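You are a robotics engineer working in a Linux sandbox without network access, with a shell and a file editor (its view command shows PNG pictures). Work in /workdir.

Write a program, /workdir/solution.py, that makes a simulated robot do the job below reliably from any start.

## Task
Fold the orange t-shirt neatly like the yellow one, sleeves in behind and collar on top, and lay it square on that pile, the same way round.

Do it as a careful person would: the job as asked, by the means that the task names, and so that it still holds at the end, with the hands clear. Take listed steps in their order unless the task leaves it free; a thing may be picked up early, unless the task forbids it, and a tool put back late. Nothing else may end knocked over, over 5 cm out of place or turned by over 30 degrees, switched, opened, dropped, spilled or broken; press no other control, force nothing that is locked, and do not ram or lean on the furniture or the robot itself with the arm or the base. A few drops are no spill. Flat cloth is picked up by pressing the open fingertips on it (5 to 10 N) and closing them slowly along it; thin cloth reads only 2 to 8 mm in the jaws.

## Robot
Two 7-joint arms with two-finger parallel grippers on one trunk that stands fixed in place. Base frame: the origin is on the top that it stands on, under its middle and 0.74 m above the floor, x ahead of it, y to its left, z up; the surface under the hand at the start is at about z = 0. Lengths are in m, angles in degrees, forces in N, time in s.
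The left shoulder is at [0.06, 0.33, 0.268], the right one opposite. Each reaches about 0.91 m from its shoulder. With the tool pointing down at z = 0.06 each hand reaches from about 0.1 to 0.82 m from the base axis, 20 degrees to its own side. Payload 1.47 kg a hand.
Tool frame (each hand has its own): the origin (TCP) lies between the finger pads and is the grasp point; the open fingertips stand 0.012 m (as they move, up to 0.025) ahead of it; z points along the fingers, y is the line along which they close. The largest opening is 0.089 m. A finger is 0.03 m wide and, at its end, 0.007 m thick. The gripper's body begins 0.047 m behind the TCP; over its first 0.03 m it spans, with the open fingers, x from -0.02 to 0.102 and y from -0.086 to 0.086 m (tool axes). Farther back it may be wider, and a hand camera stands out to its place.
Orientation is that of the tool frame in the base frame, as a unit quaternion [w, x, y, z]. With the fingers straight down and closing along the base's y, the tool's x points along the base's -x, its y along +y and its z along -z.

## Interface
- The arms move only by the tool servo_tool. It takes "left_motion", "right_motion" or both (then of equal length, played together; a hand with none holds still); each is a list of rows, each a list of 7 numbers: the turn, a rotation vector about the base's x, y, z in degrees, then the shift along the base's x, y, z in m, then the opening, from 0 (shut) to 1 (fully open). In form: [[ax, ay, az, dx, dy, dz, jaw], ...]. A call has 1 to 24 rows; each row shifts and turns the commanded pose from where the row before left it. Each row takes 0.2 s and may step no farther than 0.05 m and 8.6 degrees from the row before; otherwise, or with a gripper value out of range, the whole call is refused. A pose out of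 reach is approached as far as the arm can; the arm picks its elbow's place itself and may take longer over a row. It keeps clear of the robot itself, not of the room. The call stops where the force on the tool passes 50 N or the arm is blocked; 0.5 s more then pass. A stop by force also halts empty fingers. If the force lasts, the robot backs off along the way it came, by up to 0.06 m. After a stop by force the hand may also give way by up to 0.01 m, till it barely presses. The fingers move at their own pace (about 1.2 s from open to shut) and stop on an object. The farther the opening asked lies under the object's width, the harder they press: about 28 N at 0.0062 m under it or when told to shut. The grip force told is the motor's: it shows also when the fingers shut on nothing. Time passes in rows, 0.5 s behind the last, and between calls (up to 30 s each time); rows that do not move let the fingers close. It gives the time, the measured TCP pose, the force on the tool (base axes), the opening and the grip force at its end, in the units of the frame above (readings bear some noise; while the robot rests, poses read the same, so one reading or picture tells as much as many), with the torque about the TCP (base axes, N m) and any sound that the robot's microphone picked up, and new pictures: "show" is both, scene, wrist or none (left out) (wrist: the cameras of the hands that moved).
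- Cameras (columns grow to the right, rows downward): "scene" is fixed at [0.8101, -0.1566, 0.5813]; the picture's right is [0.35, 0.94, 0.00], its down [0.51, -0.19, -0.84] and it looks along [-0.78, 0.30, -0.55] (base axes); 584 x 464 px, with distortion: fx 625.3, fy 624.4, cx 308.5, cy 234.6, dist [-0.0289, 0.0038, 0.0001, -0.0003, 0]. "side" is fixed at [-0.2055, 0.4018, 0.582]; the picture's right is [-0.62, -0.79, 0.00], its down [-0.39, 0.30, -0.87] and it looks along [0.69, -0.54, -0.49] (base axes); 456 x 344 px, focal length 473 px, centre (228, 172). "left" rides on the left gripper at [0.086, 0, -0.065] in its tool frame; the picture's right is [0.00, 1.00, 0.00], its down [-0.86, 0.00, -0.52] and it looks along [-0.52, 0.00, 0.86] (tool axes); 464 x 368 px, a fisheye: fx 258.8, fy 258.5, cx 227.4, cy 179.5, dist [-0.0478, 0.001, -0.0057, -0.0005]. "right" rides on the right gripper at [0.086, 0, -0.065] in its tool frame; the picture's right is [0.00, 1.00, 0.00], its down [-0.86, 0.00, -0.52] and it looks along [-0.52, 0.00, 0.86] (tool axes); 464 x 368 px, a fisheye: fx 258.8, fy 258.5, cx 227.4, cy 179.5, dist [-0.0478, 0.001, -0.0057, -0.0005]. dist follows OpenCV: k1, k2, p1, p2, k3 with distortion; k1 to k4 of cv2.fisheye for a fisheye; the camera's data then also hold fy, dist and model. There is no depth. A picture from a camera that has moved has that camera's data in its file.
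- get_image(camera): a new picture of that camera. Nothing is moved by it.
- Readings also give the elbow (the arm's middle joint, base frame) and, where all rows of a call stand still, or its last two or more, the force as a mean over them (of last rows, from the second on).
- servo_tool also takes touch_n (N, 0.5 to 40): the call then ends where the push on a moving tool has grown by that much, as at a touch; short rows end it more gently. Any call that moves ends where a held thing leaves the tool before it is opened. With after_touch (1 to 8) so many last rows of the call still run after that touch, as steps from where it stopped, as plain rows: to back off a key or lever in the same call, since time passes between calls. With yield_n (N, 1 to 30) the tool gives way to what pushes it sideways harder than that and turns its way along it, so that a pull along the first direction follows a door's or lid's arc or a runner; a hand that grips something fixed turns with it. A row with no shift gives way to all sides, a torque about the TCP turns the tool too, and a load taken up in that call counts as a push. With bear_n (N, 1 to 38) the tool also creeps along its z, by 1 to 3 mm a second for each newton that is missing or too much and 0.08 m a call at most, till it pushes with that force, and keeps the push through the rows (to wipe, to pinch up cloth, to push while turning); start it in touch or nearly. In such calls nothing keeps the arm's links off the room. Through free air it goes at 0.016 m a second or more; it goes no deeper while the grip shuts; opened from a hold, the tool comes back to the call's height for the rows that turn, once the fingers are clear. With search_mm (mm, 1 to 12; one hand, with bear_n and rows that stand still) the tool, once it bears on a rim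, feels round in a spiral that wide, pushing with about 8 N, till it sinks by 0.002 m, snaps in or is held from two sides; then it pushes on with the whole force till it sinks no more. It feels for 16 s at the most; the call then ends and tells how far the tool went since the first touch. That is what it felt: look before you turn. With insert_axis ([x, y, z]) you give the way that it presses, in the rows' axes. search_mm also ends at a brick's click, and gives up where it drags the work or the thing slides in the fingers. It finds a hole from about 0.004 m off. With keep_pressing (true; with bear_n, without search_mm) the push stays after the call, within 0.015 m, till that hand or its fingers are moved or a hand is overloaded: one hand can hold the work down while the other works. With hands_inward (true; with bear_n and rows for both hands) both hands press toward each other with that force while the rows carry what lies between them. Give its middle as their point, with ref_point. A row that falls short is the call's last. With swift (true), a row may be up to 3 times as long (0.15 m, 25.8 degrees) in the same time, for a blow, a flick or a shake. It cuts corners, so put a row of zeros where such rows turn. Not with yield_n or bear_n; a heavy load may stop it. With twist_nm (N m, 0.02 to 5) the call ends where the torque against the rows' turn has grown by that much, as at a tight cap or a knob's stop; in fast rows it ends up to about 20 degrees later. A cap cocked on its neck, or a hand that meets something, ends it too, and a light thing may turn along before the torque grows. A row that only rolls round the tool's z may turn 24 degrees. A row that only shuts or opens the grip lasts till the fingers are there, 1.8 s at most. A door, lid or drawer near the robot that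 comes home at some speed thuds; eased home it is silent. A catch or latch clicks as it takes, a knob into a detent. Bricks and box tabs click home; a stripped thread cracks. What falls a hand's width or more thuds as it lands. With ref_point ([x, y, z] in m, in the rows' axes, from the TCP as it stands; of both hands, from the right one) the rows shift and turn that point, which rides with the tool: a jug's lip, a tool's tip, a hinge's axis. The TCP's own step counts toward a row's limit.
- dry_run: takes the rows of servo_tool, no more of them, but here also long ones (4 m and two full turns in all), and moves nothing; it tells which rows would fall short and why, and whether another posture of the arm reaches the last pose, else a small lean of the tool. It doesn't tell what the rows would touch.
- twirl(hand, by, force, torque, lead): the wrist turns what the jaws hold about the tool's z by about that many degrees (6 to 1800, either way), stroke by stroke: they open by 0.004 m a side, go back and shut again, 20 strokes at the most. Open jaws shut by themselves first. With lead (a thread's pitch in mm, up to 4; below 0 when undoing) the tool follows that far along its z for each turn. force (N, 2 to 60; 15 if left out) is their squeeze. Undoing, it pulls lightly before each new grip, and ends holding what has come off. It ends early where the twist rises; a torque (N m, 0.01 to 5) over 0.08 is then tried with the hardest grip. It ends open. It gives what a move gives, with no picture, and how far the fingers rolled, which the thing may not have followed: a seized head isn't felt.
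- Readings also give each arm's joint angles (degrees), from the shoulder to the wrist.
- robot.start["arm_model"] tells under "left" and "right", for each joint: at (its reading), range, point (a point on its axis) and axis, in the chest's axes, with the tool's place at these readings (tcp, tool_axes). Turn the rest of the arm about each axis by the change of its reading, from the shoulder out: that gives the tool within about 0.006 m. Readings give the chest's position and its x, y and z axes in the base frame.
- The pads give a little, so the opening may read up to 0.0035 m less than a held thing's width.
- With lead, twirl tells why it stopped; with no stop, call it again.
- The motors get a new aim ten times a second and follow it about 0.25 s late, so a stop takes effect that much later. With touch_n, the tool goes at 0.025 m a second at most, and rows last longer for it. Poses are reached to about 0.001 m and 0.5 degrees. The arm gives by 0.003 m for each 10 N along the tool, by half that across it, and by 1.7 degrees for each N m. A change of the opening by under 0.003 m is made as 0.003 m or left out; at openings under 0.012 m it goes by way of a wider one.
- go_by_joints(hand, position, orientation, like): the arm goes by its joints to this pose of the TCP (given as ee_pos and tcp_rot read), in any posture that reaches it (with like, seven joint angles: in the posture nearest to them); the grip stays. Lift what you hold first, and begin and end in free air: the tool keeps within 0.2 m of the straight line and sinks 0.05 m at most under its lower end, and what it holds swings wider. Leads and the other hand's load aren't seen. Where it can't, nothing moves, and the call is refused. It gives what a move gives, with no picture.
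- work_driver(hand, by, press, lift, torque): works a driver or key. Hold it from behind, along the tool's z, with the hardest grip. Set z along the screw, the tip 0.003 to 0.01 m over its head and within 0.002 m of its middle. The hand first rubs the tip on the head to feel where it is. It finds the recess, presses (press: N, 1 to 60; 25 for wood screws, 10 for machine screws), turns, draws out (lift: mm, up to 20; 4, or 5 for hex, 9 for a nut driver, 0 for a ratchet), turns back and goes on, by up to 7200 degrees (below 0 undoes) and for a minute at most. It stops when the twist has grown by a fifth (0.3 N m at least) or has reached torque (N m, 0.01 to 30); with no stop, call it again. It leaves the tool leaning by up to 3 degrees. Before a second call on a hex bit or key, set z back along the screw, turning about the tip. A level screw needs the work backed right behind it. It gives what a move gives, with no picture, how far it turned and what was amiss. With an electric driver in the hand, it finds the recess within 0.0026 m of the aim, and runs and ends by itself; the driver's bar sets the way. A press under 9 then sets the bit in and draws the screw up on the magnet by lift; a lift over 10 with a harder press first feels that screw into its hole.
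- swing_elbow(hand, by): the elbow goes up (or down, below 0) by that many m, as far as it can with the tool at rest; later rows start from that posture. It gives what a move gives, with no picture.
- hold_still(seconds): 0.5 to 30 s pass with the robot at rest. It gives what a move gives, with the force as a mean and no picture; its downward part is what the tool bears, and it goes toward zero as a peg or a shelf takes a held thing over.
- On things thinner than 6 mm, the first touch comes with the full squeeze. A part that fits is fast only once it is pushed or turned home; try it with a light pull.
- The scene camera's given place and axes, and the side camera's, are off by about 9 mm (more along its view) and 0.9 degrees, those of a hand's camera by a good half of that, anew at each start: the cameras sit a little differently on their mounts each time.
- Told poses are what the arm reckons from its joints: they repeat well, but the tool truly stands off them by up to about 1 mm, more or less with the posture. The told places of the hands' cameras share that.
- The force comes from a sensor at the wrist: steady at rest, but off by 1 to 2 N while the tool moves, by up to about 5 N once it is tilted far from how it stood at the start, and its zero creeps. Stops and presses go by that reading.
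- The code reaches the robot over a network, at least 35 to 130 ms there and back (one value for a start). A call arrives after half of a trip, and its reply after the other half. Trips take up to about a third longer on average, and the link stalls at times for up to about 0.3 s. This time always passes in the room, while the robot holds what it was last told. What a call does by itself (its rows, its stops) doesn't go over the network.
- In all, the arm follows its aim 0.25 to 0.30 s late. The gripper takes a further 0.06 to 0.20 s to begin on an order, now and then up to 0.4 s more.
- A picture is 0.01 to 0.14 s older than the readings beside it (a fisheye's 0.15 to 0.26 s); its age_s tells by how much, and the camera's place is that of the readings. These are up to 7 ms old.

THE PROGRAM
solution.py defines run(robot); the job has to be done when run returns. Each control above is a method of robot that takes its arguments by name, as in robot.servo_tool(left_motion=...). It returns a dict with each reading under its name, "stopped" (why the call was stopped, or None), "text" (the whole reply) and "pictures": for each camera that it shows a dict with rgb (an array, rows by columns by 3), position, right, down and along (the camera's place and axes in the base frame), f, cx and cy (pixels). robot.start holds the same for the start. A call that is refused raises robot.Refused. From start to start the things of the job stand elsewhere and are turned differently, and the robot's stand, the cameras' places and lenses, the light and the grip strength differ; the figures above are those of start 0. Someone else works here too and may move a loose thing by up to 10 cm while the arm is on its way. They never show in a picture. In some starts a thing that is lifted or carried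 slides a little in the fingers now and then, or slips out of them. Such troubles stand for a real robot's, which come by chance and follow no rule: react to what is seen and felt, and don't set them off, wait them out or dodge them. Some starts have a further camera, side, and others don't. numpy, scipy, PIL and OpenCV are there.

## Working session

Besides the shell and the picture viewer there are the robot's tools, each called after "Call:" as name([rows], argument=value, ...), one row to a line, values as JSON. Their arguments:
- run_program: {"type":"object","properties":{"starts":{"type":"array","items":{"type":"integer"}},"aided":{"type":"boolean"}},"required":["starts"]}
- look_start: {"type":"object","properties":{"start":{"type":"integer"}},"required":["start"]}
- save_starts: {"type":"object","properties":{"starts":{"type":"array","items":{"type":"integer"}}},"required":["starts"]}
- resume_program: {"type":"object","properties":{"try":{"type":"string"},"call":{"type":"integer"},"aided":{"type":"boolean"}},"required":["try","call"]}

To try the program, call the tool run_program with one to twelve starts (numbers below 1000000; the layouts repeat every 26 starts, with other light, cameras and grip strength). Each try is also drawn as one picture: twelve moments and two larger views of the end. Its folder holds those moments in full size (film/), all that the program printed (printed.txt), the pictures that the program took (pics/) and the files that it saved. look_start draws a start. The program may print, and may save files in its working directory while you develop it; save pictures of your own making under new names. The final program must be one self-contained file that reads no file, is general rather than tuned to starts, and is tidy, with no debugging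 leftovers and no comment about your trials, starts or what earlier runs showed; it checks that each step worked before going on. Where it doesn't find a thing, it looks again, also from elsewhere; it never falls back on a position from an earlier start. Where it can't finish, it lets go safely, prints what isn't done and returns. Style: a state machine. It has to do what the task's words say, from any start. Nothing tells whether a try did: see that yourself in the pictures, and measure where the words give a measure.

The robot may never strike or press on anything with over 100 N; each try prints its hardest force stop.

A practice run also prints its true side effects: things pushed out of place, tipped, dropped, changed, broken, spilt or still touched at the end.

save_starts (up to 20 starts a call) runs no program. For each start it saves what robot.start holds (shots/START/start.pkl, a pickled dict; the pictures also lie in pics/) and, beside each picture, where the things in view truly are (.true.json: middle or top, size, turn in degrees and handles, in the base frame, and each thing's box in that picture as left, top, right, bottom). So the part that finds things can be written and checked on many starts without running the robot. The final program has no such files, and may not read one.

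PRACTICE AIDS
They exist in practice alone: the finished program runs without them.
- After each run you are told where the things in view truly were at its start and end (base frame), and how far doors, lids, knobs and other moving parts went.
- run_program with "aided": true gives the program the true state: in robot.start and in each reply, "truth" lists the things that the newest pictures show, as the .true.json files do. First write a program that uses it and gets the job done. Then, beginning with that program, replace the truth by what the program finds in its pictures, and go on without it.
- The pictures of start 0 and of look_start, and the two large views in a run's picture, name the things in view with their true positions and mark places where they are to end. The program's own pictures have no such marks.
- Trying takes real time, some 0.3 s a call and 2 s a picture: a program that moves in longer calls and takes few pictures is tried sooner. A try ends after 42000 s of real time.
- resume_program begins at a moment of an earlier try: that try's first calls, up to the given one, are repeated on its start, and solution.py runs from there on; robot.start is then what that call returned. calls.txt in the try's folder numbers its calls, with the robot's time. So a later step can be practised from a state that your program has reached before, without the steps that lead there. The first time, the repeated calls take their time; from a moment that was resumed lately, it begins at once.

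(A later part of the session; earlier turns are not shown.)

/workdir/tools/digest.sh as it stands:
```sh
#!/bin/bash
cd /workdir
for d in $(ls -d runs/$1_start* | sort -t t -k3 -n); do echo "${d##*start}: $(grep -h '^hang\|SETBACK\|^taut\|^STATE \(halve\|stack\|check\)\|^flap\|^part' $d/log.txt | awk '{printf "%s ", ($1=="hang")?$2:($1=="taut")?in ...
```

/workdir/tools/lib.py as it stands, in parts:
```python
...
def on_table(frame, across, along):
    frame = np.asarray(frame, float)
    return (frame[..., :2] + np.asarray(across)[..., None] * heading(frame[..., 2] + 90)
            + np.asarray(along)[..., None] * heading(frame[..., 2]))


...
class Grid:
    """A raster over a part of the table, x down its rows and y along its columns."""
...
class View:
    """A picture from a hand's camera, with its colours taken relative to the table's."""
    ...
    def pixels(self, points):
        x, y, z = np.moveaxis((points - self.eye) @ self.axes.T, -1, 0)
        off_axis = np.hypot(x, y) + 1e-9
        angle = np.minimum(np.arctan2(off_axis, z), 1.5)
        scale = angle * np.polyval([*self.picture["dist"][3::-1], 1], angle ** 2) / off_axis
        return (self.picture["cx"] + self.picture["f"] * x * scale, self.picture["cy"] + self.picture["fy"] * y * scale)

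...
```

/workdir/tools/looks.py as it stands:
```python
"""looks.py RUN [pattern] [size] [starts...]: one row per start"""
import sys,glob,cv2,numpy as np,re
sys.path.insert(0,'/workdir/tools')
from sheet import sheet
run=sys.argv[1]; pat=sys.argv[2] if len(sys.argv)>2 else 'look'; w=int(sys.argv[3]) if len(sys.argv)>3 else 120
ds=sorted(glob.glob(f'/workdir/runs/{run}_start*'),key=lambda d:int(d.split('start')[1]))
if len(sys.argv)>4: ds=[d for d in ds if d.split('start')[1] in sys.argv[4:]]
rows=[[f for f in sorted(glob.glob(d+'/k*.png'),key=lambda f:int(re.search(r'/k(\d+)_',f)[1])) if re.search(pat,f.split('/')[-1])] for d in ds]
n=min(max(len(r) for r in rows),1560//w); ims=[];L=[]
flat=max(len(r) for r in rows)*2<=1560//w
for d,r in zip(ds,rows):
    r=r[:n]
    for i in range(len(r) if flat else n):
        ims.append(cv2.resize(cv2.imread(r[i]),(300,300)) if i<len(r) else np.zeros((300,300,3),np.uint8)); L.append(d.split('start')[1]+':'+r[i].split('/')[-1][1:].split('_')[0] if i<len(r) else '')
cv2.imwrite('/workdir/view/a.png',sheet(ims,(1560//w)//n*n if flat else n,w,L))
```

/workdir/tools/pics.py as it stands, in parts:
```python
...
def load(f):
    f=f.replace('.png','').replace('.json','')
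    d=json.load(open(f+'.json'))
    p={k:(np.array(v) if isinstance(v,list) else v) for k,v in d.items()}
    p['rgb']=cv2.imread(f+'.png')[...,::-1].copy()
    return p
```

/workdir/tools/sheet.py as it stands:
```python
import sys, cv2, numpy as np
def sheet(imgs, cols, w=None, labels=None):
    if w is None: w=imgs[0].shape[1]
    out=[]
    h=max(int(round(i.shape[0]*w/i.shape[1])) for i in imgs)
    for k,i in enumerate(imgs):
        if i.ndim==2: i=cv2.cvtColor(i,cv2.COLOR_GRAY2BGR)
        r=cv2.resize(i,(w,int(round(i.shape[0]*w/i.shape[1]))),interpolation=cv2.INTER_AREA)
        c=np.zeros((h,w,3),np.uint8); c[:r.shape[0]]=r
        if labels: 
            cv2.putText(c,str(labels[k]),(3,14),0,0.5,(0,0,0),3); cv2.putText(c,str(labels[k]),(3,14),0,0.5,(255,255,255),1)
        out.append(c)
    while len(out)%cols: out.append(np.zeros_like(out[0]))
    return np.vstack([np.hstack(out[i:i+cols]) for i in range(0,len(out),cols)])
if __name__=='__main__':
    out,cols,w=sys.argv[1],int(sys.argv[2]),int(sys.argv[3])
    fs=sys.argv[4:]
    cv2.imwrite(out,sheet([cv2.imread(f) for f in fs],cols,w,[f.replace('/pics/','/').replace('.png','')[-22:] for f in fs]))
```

Call:
run_program(starts=[0,2,3,6,7,8,9,10,12,13,16,20])

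```text
start 0: the program ran to its end; ended at 305 s after 191 calls; force stops 0; side effects: none; picture: runs/019_start0/film.png
truly, at the start (base frame, m): orange t-shirt middle [0.342, 0.033, 0.026], its own corners (two of the hem, then the upper outer ends) [[0.361, 0.034, 0.001], [0.306, 0.072, 0.001], [0.271, 0.095, 0.005], [0.433, -0.006, 0.001]], the middle of its top edge [0.293, 0.137, 0.001], 24% lying open; folded yellow t-shirt middle [0.396, -0.349, 0.031], turned -71.0 degrees; folded white t-shirt middle [0.405, -0.339, 0.01], turned -74.0 degrees; wringer leaflet middle [0.751, 0.01, 0.133], turned 90.0 degrees
truly, at the end (base frame, m): orange t-shirt middle [0.32, -0.378, 0.052], its own corners (two of the hem, then the upper outer ends) [[0.38, -0.331, 0.043], [0.45, -0.367, 0.048], [0.353, -0.344, 0.064], [0.306, -0.396, 0.056]], the middle of its top edge [0.427, -0.335, 0.05], 23% lying open

start 2: the program ran to its end; ended at 329 s after 194 calls; force stops 0; side effects: none; picture: runs/019_start2/film.png
truly, at the start (base frame, m): orange t-shirt middle [0.265, -0.059, 0.026], its own corners (two of the hem, then the upper outer ends) [[0.281, -0.071, 0.001], [0.264, -0.006, 0.001], [0.253, 0.035, 0.005], [0.308, -0.148, 0.001]], the middle of its top edge [0.297, 0.051, 0.001], 24% lying open; folded yellow t-shirt middle [0.285, -0.428, 0.031], turned -85.0 degrees; folded white t-shirt middle [0.297, -0.42, 0.01], turned -88.0 degrees; wringer leaflet middle [0.701, -0.09, 0.133], turned 90.0 degrees
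truly, at the end (base frame, m): orange t-shirt middle [0.245, -0.42, 0.062], its own corners (two of the hem, then the upper outer ends) [[0.289, -0.382, 0.043], [0.281, -0.413, 0.044], [0.315, -0.434, 0.043], [0.254, -0.455, 0.068]], the middle of its top edge [0.366, -0.375, 0.043], 23% lying open

start 3: the program ran to its end; ended at 439 s after 246 calls; force stops 0; side effects: none; picture: runs/019_start3/film.png
truly, at the start (base frame, m): orange t-shirt middle [0.299, 0.054, 0.026], its own corners (two of the hem, then the upper outer ends) [[0.318, 0.05, 0.001], [0.276, 0.102, 0.001], [0.249, 0.135, 0.005], [0.375, -0.009, 0.001]], the middle of its top edge [0.283, 0.168, 0.001], 24% lying open; folded yellow t-shirt middle [0.29, -0.279, 0.031], turned -80.0 degrees; folded white t-shirt middle [0.3, -0.267, 0.01], turned -82.0 degrees; wringer leaflet middle [0.701, 0.01, 0.133], turned 90.0 degrees
truly, at the end (base frame, m): orange t-shirt middle [0.267, -0.294, 0.055], its own corners (two of the hem, then the upper outer ends) [[0.356, -0.168, 0.034], [0.37, -0.365, 0.047], [0.302, -0.302, 0.048], [0.361, -0.219, 0.059]], the middle of its top edge [0.352, -0.35, 0.064], 31% lying open; folded yellow t-shirt middle [0.29, -0.279, 0.031], turned -80.0 degrees

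start 6: the program ran to its end; ended at 391 s after 227 calls; force stops 0; side effects: none; picture: runs/019_start6/film.png
truly, at the start (base frame, m): orange t-shirt middle [0.37, 0.028, 0.026], its own corners (two of the hem, then the upper outer ends) [[0.387, 0.02, 0.001], [0.358, 0.081, 0.001], [0.34, 0.119, 0.005], [0.429, -0.051, 0.001]], the middle of its top edge [0.38, 0.143, 0.001], 24% lying open; folded yellow t-shirt middle [0.257, -0.198, 0.031], turned -93.0 degrees; folded white t-shirt middle [0.267, -0.197, 0.01], turned -95.0 degrees
truly, at the end (base frame, m): orange t-shirt middle [0.209, -0.194, 0.058], its own corners (two of the hem, then the upper outer ends) [[0.259, -0.116, 0.043], [0.31, -0.266, 0.043], [0.242, -0.217, 0.066], [0.25, -0.214, 0.051]], the middle of its top edge [0.317, -0.235, 0.043], 26% lying open

start 7: the program ran to its end; ended at 344 s after 216 calls; force stops 0; side effects: none; picture: runs/019_start7/film.png
truly, at the start (base frame, m): orange t-shirt middle [0.204, 0.036, 0.026], its own corners (two of the hem, then the upper outer ends) [[0.185, 0.04, 0.001], [0.226, -0.012, 0.001], [0.253, -0.045, 0.005], [0.129, 0.1, 0.001]], the middle of its top edge [0.219, -0.078, 0.001], 24% lying open; folded yellow t-shirt middle [0.384, 0.343, 0.031], turned 123.0 degrees; folded white t-shirt middle [0.379, 0.338, 0.01], turned 120.0 degrees
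truly, at the end (base frame, m): orange t-shirt middle [0.282, -0.068, 0.008], its own corners (two of the hem, then the upper outer ends) [[0.455, -0.091, 0.003], [0.339, -0.311, 0.006], [0.166, -0.084, 0.001], [0.364, 0.162, 0.012]], the middle of its top edge [0.13, 0.056, 0.009], 74% lying open

start 8: the program ran to its end; ended at 320 s after 188 calls; force stops 0; side effects: none; picture: runs/019_start8/film.png
truly, at the start (base frame, m): orange t-shirt middle [0.215, -0.137, 0.026], its own corners (two of the hem, then the upper outer ends) [[0.232, -0.144, 0.001], [0.2, -0.086, 0.001], [0.179, -0.049, 0.005], [0.279, -0.213, 0.001]], the middle of its top edge [0.218, -0.022, 0.001], 24% lying open; wringer leaflet middle [0.701, -0.19, 0.133], turned 90.0 degrees; folded yellow t-shirt middle [0.354, -0.469, 0.031], turned -77.0 degrees; folded white t-shirt middle [0.364, -0.457, 0.01], turned -79.0 degrees
truly, at the end (base frame, m): orange t-shirt middle [0.321, -0.473, 0.057], its own corners (two of the hem, then the upper outer ends) [[0.389, -0.404, 0.045], [0.394, -0.478, 0.051], [0.382, -0.493, 0.054], [0.33, -0.47, 0.046]], the middle of its top edge [0.441, -0.44, 0.043], 26% lying open

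start 9: the program ran to its end; ended at 368 s after 221 calls; force stops 0; side effects: none; picture: runs/019_start9/film.png
truly, at the start (base frame, m): orange t-shirt middle [0.235, -0.003, 0.026], its own corners (two of the hem, then the upper outer ends) [[0.249, -0.016, 0.001], [0.241, 0.051, 0.001], [0.235, 0.092, 0.005], [0.266, -0.096, 0.001]], the middle of its top edge [0.281, 0.103, 0.001], 24% lying open; folded yellow t-shirt middle [0.396, -0.289, 0.031], turned -90.0 degrees; folded white t-shirt middle [0.406, -0.286, 0.01], turned -93.0 degrees; wringer leaflet middle [0.751, -0.04, 0.133], turned 90.0 degrees
truly, at the end (base frame, m): orange t-shirt middle [0.351, 0.07, 0.01], its own corners (two of the hem, then the upper outer ends) [[0.339, 0.253, 0.016], [0.344, 0.253, 0.008], [0.334, -0.058, 0.028], [0.388, -0.005, 0.014]], the middle of its top edge [0.352, -0.129, 0.002], 41% lying open

start 10: the program ran to its end; ended at 380 s after 226 calls; force stops 0; side effects: none; picture: runs/019_start10/film.png
truly, at the start (base frame, m): orange t-shirt middle [0.289, 0.163, 0.026], its own corners (two of the hem, then the upper outer ends) [[0.308, 0.165, 0.001], [0.254, 0.203, 0.001], [0.219, 0.227, 0.005], [0.38, 0.123, 0.001]], the middle of its top edge [0.242, 0.268, 0.001], 24% lying open; wringer leaflet middle [0.701, 0.11, 0.133], turned 90.0 degrees; folded yellow t-shirt middle [0.26, -0.164, 0.031], turned -59.0 degrees; folded white t-shirt middle [0.266, -0.159, 0.01], turned -62.0 degrees
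truly, at the end (base frame, m): orange t-shirt middle [0.226, -0.189, 0.054], its own corners (two of the hem, then the upper outer ends) [[0.239, -0.065, 0.041], [0.347, -0.212, 0.043], [0.278, -0.24, 0.056], [0.216, -0.182, 0.055]], the middle of its top edge [0.322, -0.148, 0.049], 29% lying open

start 12: the program ran to its end; ended at 274 s after 178 calls; force stops 0; side effects: none; picture: runs/019_start12/film.png
truly, at the start (base frame, m): orange t-shirt middle [0.34, 0.204, 0.026], its own corners (two of the hem, then the upper outer ends) [[0.359, 0.204, 0.001], [0.305, 0.245, 0.001], [0.272, 0.27, 0.005], [0.429, 0.161, 0.001]], the middle of its top edge [0.296, 0.31, 0.001], 24% lying open; folded yellow t-shirt middle [0.261, -0.163, 0.031], turned -60.0 degrees; folded white t-shirt middle [0.266, -0.158, 0.01], turned -63.0 degrees; wringer leaflet middle [0.751, 0.16, 0.133], turned 90.0 degrees
truly, at the end (base frame, m): orange t-shirt middle [0.362, 0.16, 0.005], its own corners (two of the hem, then the upper outer ends) [[0.455, 0.387, 0.002], [0.608, 0.122, 0.001], [0.334, -0.055, 0.02], [0.209, 0.255, 0.001]], the middle of its top edge [0.197, 0.058, 0.002], 85% lying open

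start 13: the program ran to its end; ended at 192 s after 139 calls; force stops 0; side effects: none; picture: runs/019_start13/film.png
truly, at the start (base frame, m): orange t-shirt middle [0.199, -0.074, 0.026], its own corners (two of the hem, then the upper outer ends) [[0.183, -0.063, 0.001], [0.202, -0.127, 0.001], [0.215, -0.167, 0.005], [0.153, 0.014, 0.001]], the middle of its top edge [0.171, -0.185, 0.001], 24% lying open; folded yellow t-shirt middle [0.371, 0.132, 0.031], turned 82.0 degrees; folded white t-shirt middle [0.361, 0.135, 0.01], turned 80.0 degrees
truly, at the end (base frame, m): orange t-shirt middle [0.35, -0.228, 0.005], its own corners (two of the hem, then the upper outer ends) [[0.125, -0.14, 0.024], [0.388, 0.011, 0.016], [0.61, -0.219, 0.009], [0.225, -0.432, 0.001]], the middle of its top edge [0.453, -0.401, 0.002], 90% lying open

start 16: the program ran to its end; ended at 363 s after 220 calls; force stops 0; side effects: none; picture: runs/019_start16/film.png
truly, at the start (base frame, m): orange t-shirt middle [0.176, 0.129, 0.026], its own corners (two of the hem, then the upper outer ends) [[0.157, 0.133, 0.001], [0.199, 0.081, 0.001], [0.225, 0.048, 0.005], [0.1, 0.193, 0.001]], the middle of its top edge [0.192, 0.015, 0.001], 24% lying open; folded yellow t-shirt middle [0.327, 0.442, 0.031], turned 81.0 degrees; folded white t-shirt middle [0.317, 0.445, 0.01], turned 78.0 degrees
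truly, at the end (base frame, m): orange t-shirt middle [0.351, 0.433, 0.058], its own corners (two of the hem, then the upper outer ends) [[0.28, 0.385, 0.044], [0.313, 0.505, 0.054], [0.302, 0.438, 0.048], [0.332, 0.462, 0.055]], the middle of its top edge [0.233, 0.458, 0.043], 28% lying open

start 20: the program ran to its end; ended at 395 s after 225 calls; force stops 0; side effects: none; picture: runs/019_start20/film.png
truly, at the start (base frame, m): orange t-shirt middle [0.322, 0.04, 0.026], its own corners (two of the hem, then the upper outer ends) [[0.34, 0.035, 0.001], [0.3, 0.089, 0.001], [0.275, 0.122, 0.005], [0.395, -0.026, 0.001]], the middle of its top edge [0.309, 0.154, 0.001], 24% lying open; folded yellow t-shirt middle [0.374, -0.183, 0.031], turned -79.0 degrees; folded white t-shirt middle [0.385, -0.171, 0.01], turned -81.0 degrees; wringer leaflet middle [0.701, 0.06, 0.133], turned 90.0 degrees
truly, at the end (base frame, m): orange t-shirt middle [0.306, -0.205, 0.059], its own corners (two of the hem, then the upper outer ends) [[0.405, -0.178, 0.05], [0.381, -0.225, 0.046], [0.343, -0.218, 0.076], [0.308, -0.224, 0.058]], the middle of its top edge [0.417, -0.211, 0.043], 20% lying open
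```

```bash
cd /workdir; bash tools/digest.sh 019; python tools/looks.py 019 'flap|strip|packet|result' 300 0 2 3 6 8 10 16 20
```

```text
0: blind 147 hem 132 f f halve stack packet check 
2: blind 153 hem 139 f f halve stack packet check 
3: blind 141 hem 149 f f halve !fingerscaughtno halve !fingerscaughtno halve !clothslippedfrom halve stack packet check 
6: blind 145 hem 148 hem 145 f f halve stack packet check 
7: blind 143 hem 150 p hem 145 blind 240 hem 115 
8: blind 146 hem 146 f f halve stack packet check 
9: blind 148 hem 149 f f halve !fingerscaughtno halve !fingerscaughtno halve !fingerscaughtno halve !fingerscaughtno halve !fingerscaughtno 
10: blind 144 hem 133 hem 144 f f halve stack packet check 
12: blind 147 hem 150 hem 152 hem 152 f !armscannotmake f !armscannotmake f !armscannotmake f !armscannotmake f !armscannotmake 
13: blind 150 hem 149 f !armscannotmake f !armscannotmake f !armscannotmake f !armscannotmake f !armscannotmake 
16: blind 137 hem 145 hem 150 f f halve stack packet check 
20: blind 148 hem 149 hem 148 f f halve stack packet check 
```

View /workdir/view/a.png

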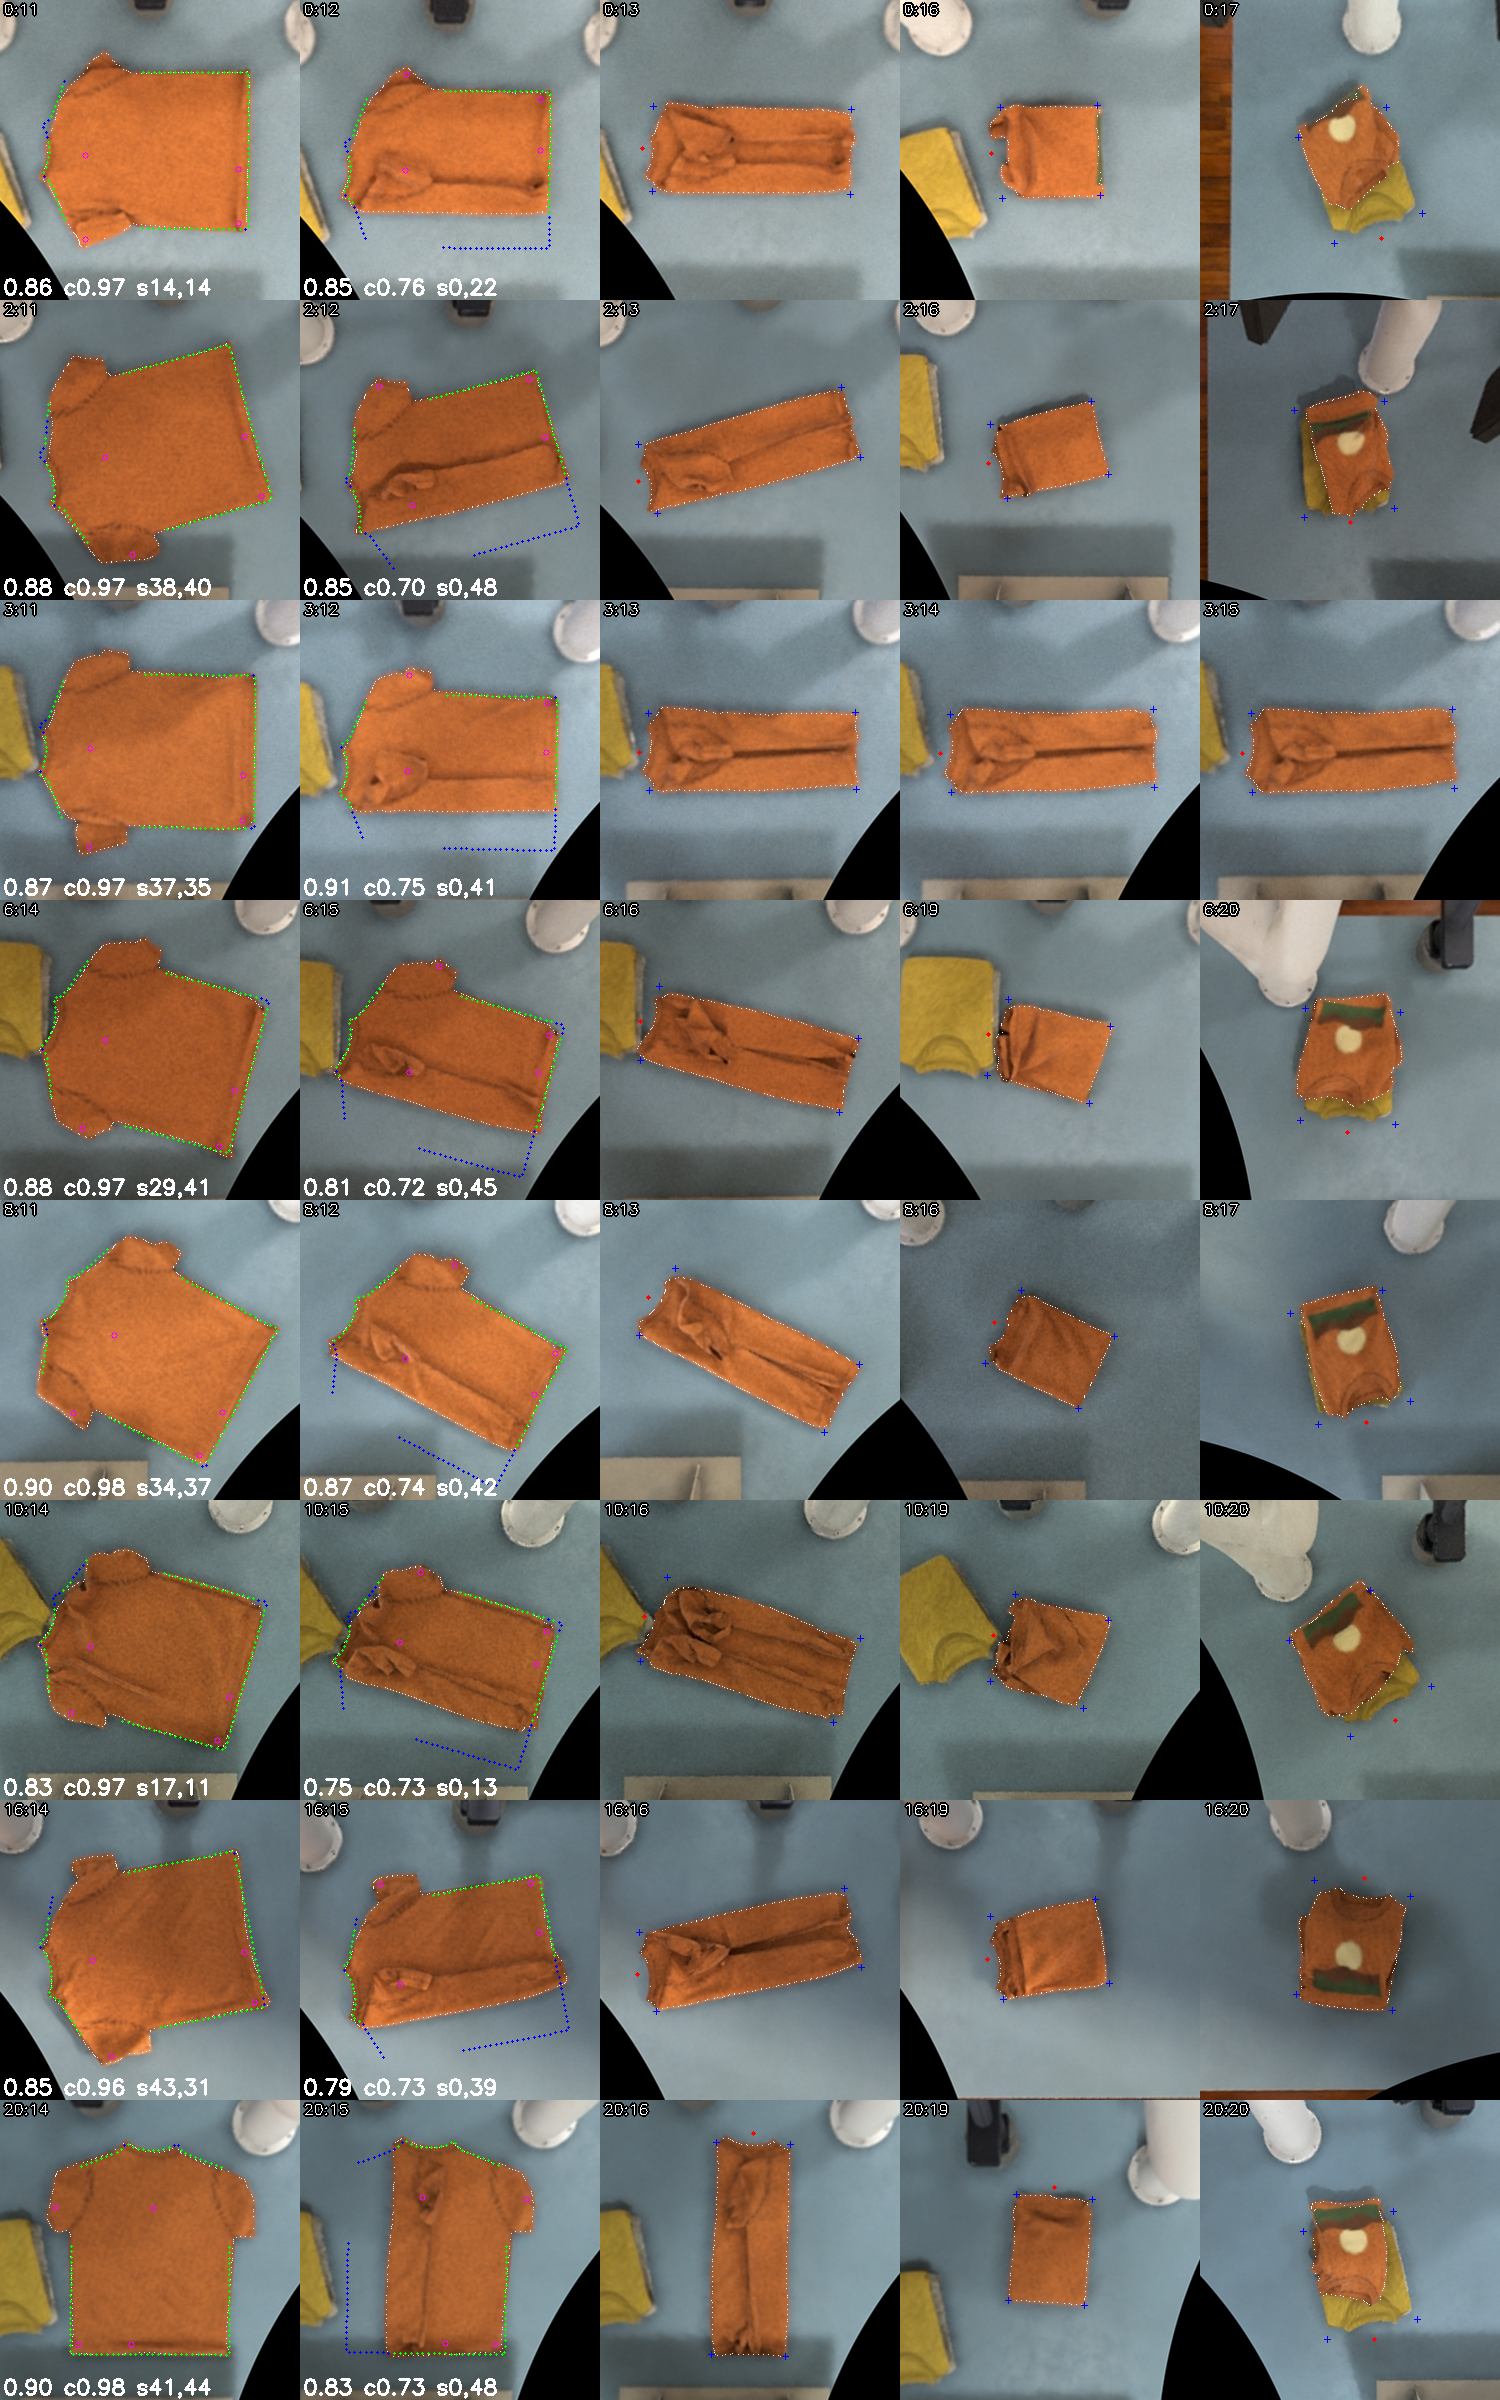

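```bash
cd /workdir; for s in 0 2 3 6 8 9 10 16 20; do echo "== $s"; grep -h '^side\|^flap\|^strip\|^packet\|^result' runs/019_start$s/log.txt | uniq | cut -c1-230 | awk '!($1=="strip" && n++>0)'; grep '^pile' runs/019_start$s/log.txt | tail -1 | cut -c1-100; done
```

```text
== 0
side [  0.312   0.2   269.845] [1.002 0.983] 0.862 extents [[158, 158, 154, 151, 171, 193, 161], [158, 158, 158, 155, 179, 185, 137]] -0.002 0.416
flap 1 [0.145 0.178] [0.02  0.326] to [0.036 0.01 ]
side [  0.324   0.204 269.596] [1.004 0.983] 0.855 extents [[86, 88, 88, 87, 87, 86, 86], [157, 156, 160, 161, 189, 195, 148]] -0.001 0.415
flap -1 [-0.142 -0.19 ] [0.02  0.288] to [-0.04   0.002]
strip [  0.321   0.205 269.096] 0.17 0.396 0.993 [0.013 0.003 0.008 0.007] extents [[76, 80, 81, 81, 81, 82, 80], [84, 88, 89, 89, 91, 96, 98]]
packet [  0.314  -0.009 271.596] 0.181 0.195 0.991 [0.022 0.002 0.006 0.005]
result [-0.023 -0.028] 15.0 0.179 0.176 0.964 [0.011 0.005 0.009 0.012]
pile [ 0.392 -0.35 ] 18.594 0.179 0.213 z 0.04 ends [ 0 90] fill 0.99 [0.008 0.004 0.003 0.003]
== 2
side [  0.277   0.163 285.708] [1.038 1.015] 0.878 extents [[163, 161, 161, 162, 209, 201, 194], [164, 163, 164, 166, 209, 221, 182]] -0.004 0.428
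flap 1 [0.149 0.191] [0.019 0.299] to [ 0.025 -0.011]
side [  0.285   0.178 285.554] [1.036 1.02 ] 0.851 extents [[71, 72, 72, 70, 69, 64, 63], [162, 161, 163, 166, 212, 230, 197]] -0.006 0.433
flap -1 [-0.147 -0.214] [0.018 0.311] to [-0.027  0.034]
strip [  0.271   0.183 285.554] 0.144 0.421 0.993 [0.015 0.003 0.004 0.003] extents [[61, 63, 63, 62, 60, 57, 56], [84, 87, 87, 86, 85, 83, 84]]
packet [  0.327  -0.017 283.054] 0.151 0.208 0.997 [0.011 0.005 0.002 0.003]
result [-0.002 -0.016] 9.5 0.139 0.221 0.989 [0.015 0.009 0.003 0.004]
pile [ 0.283 -0.43 ] 5.463 0.174 0.204 z 0.04 ends [ 0 79] fill 0.989 [0.008 0.004 0.002 0.003]
== 3
side [  0.338   0.26  269.269] [0.983 1.028] 0.866 extents [[154, 157, 153, 150, 189, 206, 202], [156, 151, 155, 158, 197, 192, 182]] -0.001 0.431
flap 1 [0.137 0.193] [0.023 0.329] to [ 0.046 -0.004]
side [  0.349   0.266 268.714] [0.983 1.03 ] 0.906 extents [[74, 76, 79, 80, 80, 83, 84], [154, 151, 155, 160, 201, 198, 187]] -0.002 0.431
flap -1 [-0.141 -0.191] [0.021 0.298] to [-0.042  0.002]
strip [  0.341   0.265 270.214] 0.154 0.414 1.007 [0.012 0.003 0.004 0.013] extents [[63, 68, 74, 77, 78, 80, 81], [81, 82, 81, 79, 80, 85, 86]]
packet [  0.341   0.15  271.714] 0.18 0.15 0.983 [0.007 0.003 0.007 0.011]
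result [0.026 0.006] -15.0 0.226 0.198 0.94 [0.007 0.009 0.006 0.005]
pile [ 0.283 -0.282] 11.472 0.181 0.214 z 0.025 ends [  0 119] fill 0.99 [0.009 0.004 0.003 0.003]
== 6
side [  0.407   0.292 255.068] [1.013 0.996] 0.881 extents [[165, 156, 156, 156, 198, 195, 180], [153, 159, 162, 164, 215, 197, 180]] -0.007 0.42
flap 1 [0.149 0.185] [0.021 0.296] to [0.034 0.004]
side [  0.419   0.297 254.368] [1.013 0.998] 0.805 extents [[69, 74, 75, 75, 74, 75, 74], [151, 157, 161, 165, 217, 203, 186]] -0.01 0.427
flap -1 [-0.131 -0.204] [0.024 0.273] to [-0.052  0.015]
strip [  0.406   0.305 255.368] 0.152 0.41 1.0 [0.014 0.004 0.005 0.004] extents [[61, 67, 68, 69, 67, 68, 68], [91, 91, 92, 91, 87, 83, 81]]
packet [  0.349   0.094 254.868] 0.159 0.21 0.978 [0.008 0.003 0.006 0.006]
result [ 0.003 -0.025] -3.0 0.181 0.207 0.993 [0.01  0.016 0.014 0.009]
pile [ 0.25  -0.199] -2.405 0.181 0.213 z 0.045 ends [ 0 76] fill 0.998 [0.007 0.008 0.003 0.003]
== 8
side [  0.478   0.209 242.221] [1.004 1.004] 0.898 extents [[156, 156, 157, 157, 202, 192, 186], [157, 157, 160, 163, 208, 192, 180]] -0.002 0.426
flap 1 [0.14  0.183] [0.021 0.283] to [0.043 0.006]
side [  0.489   0.213 242.331] [1.004 1.008] 0.875 extents [[80, 80, 80, 78, 76, 75, 76], [154, 157, 160, 164, 212, 199, 187]] -0.005 0.43
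flap -1 [-0.137 -0.199] [0.018 0.278] to [-0.046  0.01 ]
strip [  0.484   0.224 242.331] 0.152 0.416 1.001 [0.015 0.002 0.005 0.004] extents [[66, 68, 68, 68, 66, 66, 68], [88, 90, 89, 87, 87, 86, 84]]
packet [  0.382   0.042 243.831] 0.161 0.207 0.99 [0.008 0.002 0.002 0.003]
result [ 0.003 -0.014] 0.5 0.165 0.227 1.008 [0.014 0.007 0.002 0.007]
pile [ 0.347 -0.47 ] 13.945 0.182 0.214 z 0.025 ends [  0 109] fill 0.992 [0.009 0.004 0.004 0.003]
== 9
side [  0.341   0.241 269.627] [0.96  0.968] 0.833 extents [[152, 150, 150, 147, 191, 206, 138], [156, 148, 152, 153, 205, 164, 116]] -0.001 0.405
flap 1 [0.137 0.191] [0.02 0.31] to [ 0.041 -0.006]
side [  0.346   0.25  270.7  ] [0.96  0.972] 0.797 extents [[81, 82, 81, 81, 78, 79, 73], [149, 148, 155, 158, 212, 183, 133]] -0.003 0.414
flap -1 [-0.134 -0.201] [0.02  0.283] to [-0.044  0.017]
strip [  0.344   0.253 270.2  ] 0.15 0.398 0.988 [0.012 0.004 0.006 0.003] extents [[67, 71, 74, 75, 75, 72, 65], [79, 77, 74, 79, 82, 82, 81]]
pile [ 0.391 -0.29 ] 0.213 0.18 0.212 z 0.03 ends [ 0 94] fill 0.986 [0.008 0.004 0.002 0.   ]
== 10
side [  0.408   0.34  254.195] [0.983 0.989] 0.826 extents [[153, 154, 155, 153, 178, 181, 169], [147, 156, 157, 155, 177, 175, 157]] -0.002 0.417
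flap 1 [0.139 0.166] [0.02  0.315] to [0.049 0.027]
side [  0.417   0.345 253.412] [0.982 0.989] 0.75 extents [[79, 82, 84, 79, 75, 76, 77], [145, 155, 156, 156, 176, 180, 159]] -0.011 0.419
flap -1 [-0.128 -0.169] [0.024 0.3  ] to [-0.059 -0.024]
strip [  0.409   0.35  252.412] 0.176 0.404 0.989 [0.015 0.005 0.013 0.006] extents [[76, 80, 81, 76, 75, 76, 78], [91, 95, 103, 107, 107, 104, 99]]
packet [  0.345   0.149 253.912] 0.181 0.193 0.983 [0.006 0.004 0.006 0.009]
result [-0.015 -0.016] 9.0 0.212 0.193 0.973 [0.008 0.002 0.007 0.021]
pile [ 0.256 -0.166] 31.984 0.181 0.216 z 0.025 ends [ 0 97] fill 0.994 [0.009 0.006 0.003 0.003]
== 16
side [  0.272   0.144 281.364] [1.018 1.001] 0.851 extents [[161, 158, 159, 159, 202, 210, 193], [161, 160, 162, 163, 203, 205, 134]] -0.011 0.419
flap 1 [0.146 0.196] [0.02  0.321] to [0.044 0.   ]
side [  0.281   0.154 281.034] [1.017 1.004] 0.795 extents [[74, 80, 82, 82, 80, 80, 80], [159, 159, 162, 164, 210, 215, 147]] -0.015 0.425
flap -1 [-0.144 -0.2  ] [0.02  0.315] to [-0.045  0.004]
strip [  0.267   0.165 282.034] 0.162 0.42 0.991 [0.011 0.003 0.005 0.004] extents [[68, 74, 75, 75, 75, 76, 76], [90, 93, 94, 92, 89, 86, 84]]
packet [  0.309  -0.027 279.034] 0.168 0.213 0.987 [0.01  0.004 0.003 0.004]
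result [ 0.006 -0.011] -1.0 0.186 0.227 1.01 [0.012 0.019 0.004 0.004]
pile [0.329 0.44 ] 170.943 0.188 0.221 z 0.015 ends [95  0] fill 0.988 [0.008 0.004 0.003 0.003]
== 20
side [  0.521   0.106 179.618] [1.017 1.005] 0.898 extents [[158, 156, 159, 161, 208, 200, 194], [158, 158, 161, 165, 207, 206, 188]] -0.001 0.422
flap 1 [0.143 0.191] [0.019 0.293] to [ 0.036 -0.006]
side [  0.533   0.098 179.124] [1.016 1.014] 0.83 extents [[80, 81, 80, 78, 73, 70, 69], [154, 155, 161, 166, 211, 210, 195]] -0.007 0.43
flap -1 [-0.139 -0.197] [0.02  0.311] to [-0.04   0.012]
strip [  0.541   0.107 178.624] 0.147 0.423 1.005 [0.01  0.004 0.003 0.004] extents [[64, 65, 66, 65, 62, 59, 59], [86, 87, 84, 83, 86, 85, 87]]
packet [  0.319   0.106 176.124] 0.153 0.212 0.998 [0.004 0.004 0.001 0.002]
result [ 0.008 -0.038] -10.5 0.14 0.194 0.989 [0.015 0.005 0.004 0.007]
pile [ 0.369 -0.184] 12.473 0.179 0.212 z 0.035 ends [  0 103] fill 0.991 [0.009 0.004 0.002 0.003]
```

```bash
cd /workdir; for s in 0 8; do sed -n '/^packet/,/^STATE check/p' runs/019_start$s/log.txt | sed 's/ e\[[^]]*\] j\[[^]]*\]//g' | cut -c1-200; done;  sed -n '/^strip/,/^SETBACK/p' runs/019_start9/log.txt | sed 's/ e\[[^]]*\] j\[[^]]*\]//g' | cut -c1-260 | head -12
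```

```text
packet [  0.314  -0.009 271.596] 0.181 0.195 0.991 [0.022 0.002 0.006 0.005]
  pic 16 packet
choose [[0.1, 1.3]]
  mv t=271  swift | l [306, 501, 400, 215, 0, 0] f[0, 0, 0] w88.5 | r [304, -503, 400, 145, 0, 0] f[1, 0, 0] w88.9
  mv t=275  joints | l [306, 502, 400, 80, 0, 0] f[0, 0, 0] w88.5
  mv t=277  joints | r [306, -503, 400, 96, 0, 0] f[1, 0, 0] w88.9
hang packet pick [ 0.234 -0.024  0.396 -0.024] start [  0.502  -0.313   0.305 108.594   0.073] end [  0.303  -0.38    0.096 108.594   0.073] (-1, 0)
  mv t=281  swift | l [234, -24, 88, -19, 18, -6] f[0, 0, 0] w48.3 | r [397, -24, 88, 173, -25, 3] f[1, 0, 0] w48.6
  mv t=283  touch_n | l [234, -24, 38, -24, 18, -8] f[0, 0, 0] w48.3 | r [396, -25, 38, 173, -21, 3] f[1, 0, 0] w48.6
  mv t=287  bear_n | l [239, -26, 28, -24, 18, -8] f[1, 2, 8] w8.4 SHORT 11 | r [395, -24, 33, 173, -22, 2] f[0, -2, 7] w7.6
  mv t=291  | l [474, -236, 345, -36, 5, -23] f[0, -5, -1] w8.4 | r [523, -387, 344, 108, 3, 15] f[0, 6, 0] w7.2
  mv t=293  | l [286, -302, 100, -45, -5, -23] f[0, -4, 1] w8.0 | r [321, -456, 98, 109, 9, 13] f[1, 4, 0] w7.2
  mv t=295  | l [286, -302, 100, -45, -5, -23] f[0, 0, 0] w31.2 | r [321, -456, 98, 108, 9, 13] f[1, 0, 0] w31.2
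  mv t=296  | l [255, -309, 168, -45, -5, -22] f[0, 0, 0] w31.2 | r [293, -464, 168, 109, 9, 13] f[1, 0, 0] w31.2
STATE check 296.5
packet [  0.382   0.042 243.831] 0.161 0.207 0.99 [0.008 0.002 0.002 0.003]
  pic 16 packet
choose [[1.4, 1.4]]
  mv t=279  swift | l [308, 503, 400, 215, 0, 0] f[0, 0, 0] w88.3 | r [306, -503, 400, 145, 0, 0] f[0, 0, 0] w88.3
  mv t=284  joints | l [306, 502, 400, 64, 0, 0] f[0, 0, 0] w88.3
  mv t=286  joints | r [305, -503, 400, 75, 0, 0] f[0, 0, 0] w88.3
hang packet pick [ 0.308  0.059  0.44  -0.005] start [  0.461  -0.442   0.293 103.945   0.066] end [  0.255  -0.493   0.081 103.945   0.066] (-1, 0)
  mv t=292  swift | l [308, 60, 88, -19, 18, -6] f[0, 0, 0] w48.3 | r [441, -4, 87, 151, -14, 8] f[0, 0, 0] w48.3
  mv t=294  touch_n | l [309, 59, 39, -14, 19, -4] f[0, 0, 0] w48.3 | r [440, -5, 39, 149, -13, 8] f[0, 0, 0] w48.3
  mv t=298  bear_n | l [312, 57, 32, -14, 19, -5] f[-1, 1, 8] w7.7 | r [439, -3, 32, 149, -13, 8] f[0, -1, 7] w6.4
  mv t=302  | l [440, -361, 330, -33, 9, -43] f[0, -4, -1] w6.4 | r [472, -512, 332, 104, 8, 13] f[0, 4, 0] w6.1
  mv t=304  | l [248, -415, 86, -46, -18, -31] f[0, -1, 1] w6.1 | r [268, -560, 82, 103, 6, 9] f[1, 2, 1] w6.1
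  mv t=306  | l [247, -414, 84, -47, -18, -31] f[0, 0, 0] w31.4 | r [268, -560, 82, 103, 6, 9] f[0, 0, 0] w30.7
  mv t=308  | l [218, -421, 154, -47, -18, -31] f[0, 0, 0] w31.4 | r [239, -568, 153, 103, 6, 9] f[0, 0, 0] w30.7
STATE check 307.5
strip [  0.344   0.253 270.2  ] 0.15 0.398 0.988 [0.012 0.004 0.006 0.003] extents [[67, 71, 74, 75, 75, 72, 65], [79, 77, 74, 79, 82, 82, 81]]
  pic 13 strip
choose [[0.1, 1.4]]
  mv t=214  swift | l [306, 502, 401, 215, 0, 0] f[0, 0, 0] w88.9 | r [308, -502, 400, 145, 0, 0] f[1, 0, 0] w88.9
  mv t=217  joints | l [306, 502, 400, 86, 0, 0] f[0, 0, 0] w88.9
  mv t=220  joints | r [306, -502, 400, 59, 0, 0] f[1, 0, 0] w88.9
  mv t=224  swift | l [282, 242, 84, 29, -15, -9] f[1, 0, 0] w35.6 | r [422, 234, 84, 152, -22, 12] f[1, 0, 0] w35.2
  mv t=226  touch_n | l [282, 243, 34, 33, -14, -9] f[0, 0, 1] w35.6 | r [420, 234, 34, 147, -21, 13] f[1, 0, 1] w35.2
  mv t=230  bear_n | l [283, 242, 32, 33, -13, -9] f[1, 1, 8] w3.3 | r [418, 236, 31, 147, -20, 13] f[0, -2, 7] w0.0
SETBACK the fingers caught no cloth
strip [  0.347   0.257 270.2  ] 0.152 0.39 0.978 [0.01  0.006 0.008 0.003] extents [[67, 75, 80, 81, 77, 76, 67], [79, 74, 74, 77, 78, 80, 73]]
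  pic 14 strip
```

View /workdir/runs/019_start8/film.png

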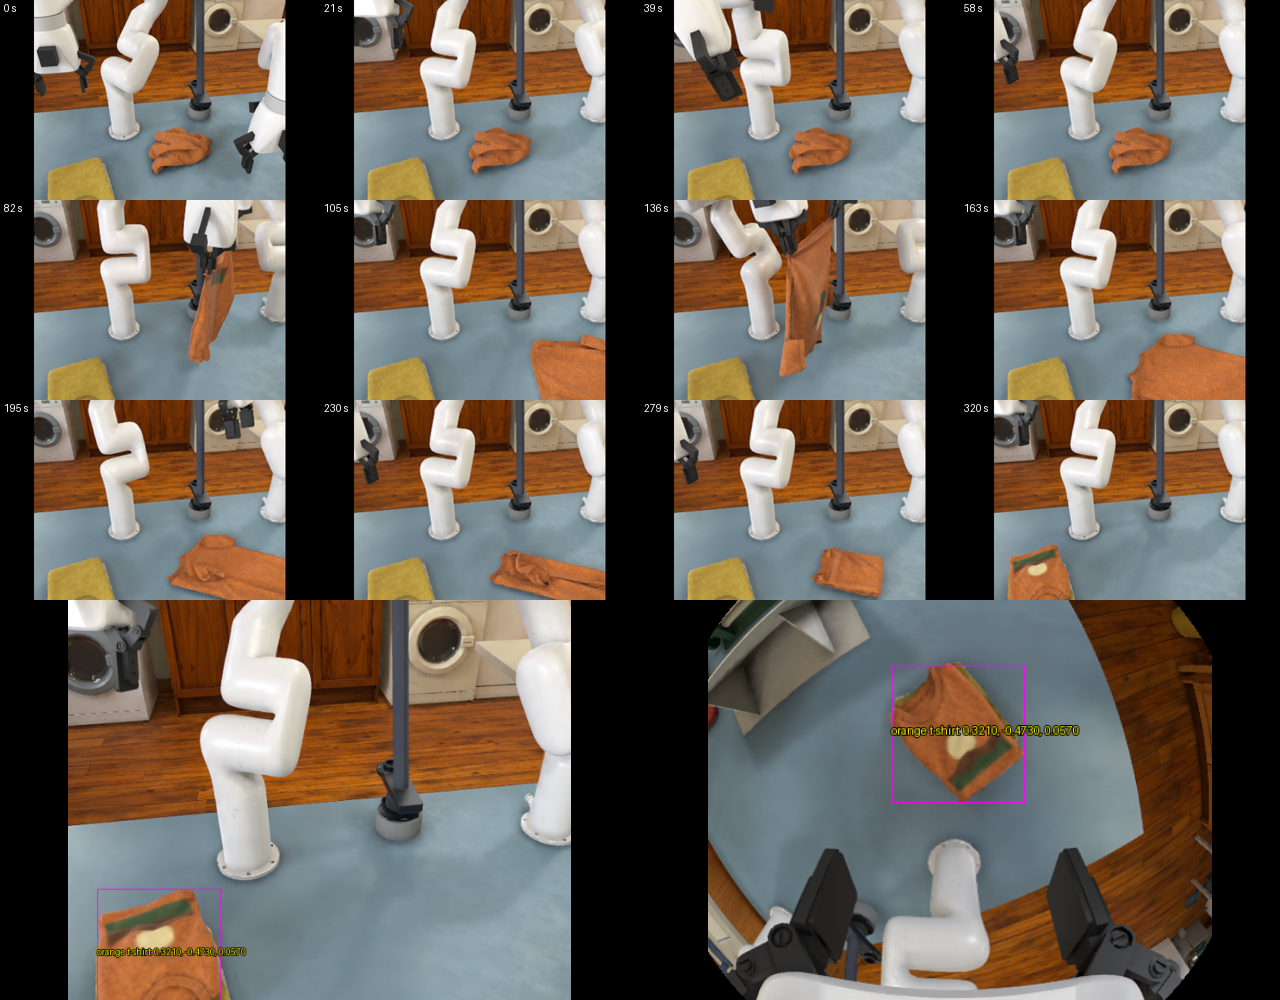

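```bash
cd /workdir; cat > tools/zoom.py <<'EOF'
"""zoom.py RUN pattern size half starts: high-res top views from the stashed pictures"""
import sys,glob,pickle; sys.path.insert(0,'/workdir/tools')
from lib import *
from sheet import sheet
def get(f):
    d=pickle.load(open(f,'rb')); v=View(d['picture']); v.axes=d['axes']
    m=np.unpackbits(d['mask'])[:d['size'][0]*d['size'][1]].reshape(d['size'])>0
    g=Grid(d['low'],d['low']+(np.array(d['size'])-.5)*.002,.002); return d,v,g,m
if __name__=='__main__':
    run,pat,w,h=sys.argv[1],sys.argv[2],int(sys.argv[3]),float(sys.argv[4]); ims=[];L=[]
    for dd in sorted(glob.glob(f'/workdir/runs/{run}_start*'),key=lambda d:int(d.split('start')[1])):
        s=dd.split('start')[1]
        if len(sys.argv)>5 and s not in sys.argv[5:]: continue
        for p in pat.split('|'):
          for f in sorted(glob.glob(dd+f'/s*_{p}.pkl'))[-1:]:
            d,v,g,m=get(f); c=g.xy[m].mean(0); fr=d['pile']['frame'] if p=='result' else d['frame'] if 'frame' in d else d['fit'][0]
            if p=='result': c=d['pile']['middle']
            a=np.linspace(h,-h,w); xy=on_table([*c,fr[2]],*np.meshgrid(a,a))
            cc,r=v.pixels(np.dstack([xy,np.full((w,w),d['z'])])); im=cv2.remap(np.ascontiguousarray(d['picture']['rgb'][...,::-1]),cc.astype(np.float32),r.astype(np.float32),cv2.INTER_CUBIC)
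            im=np.clip(im*(200/np.percentile(im[...,2],90)),0,255).astype(np.uint8)
            if p=='result':
                k=w/2/h; cv2.rectangle(im,(int(w/2-.0945*k),int(w/2-.1145*k)),(int(w/2+.0945*k),int(w/2+.1145*k)),(255,0,0),1)
            ims.append(im); L.append(s+' '+p)
    cv2.imwrite('/workdir/view/a.png',sheet(ims,1560//w,w,L))
EOF
python tools/zoom.py 019 'packet|result' 258 0.17 0 2 6 8 10 16 20 3
```

```text
(no output)
```

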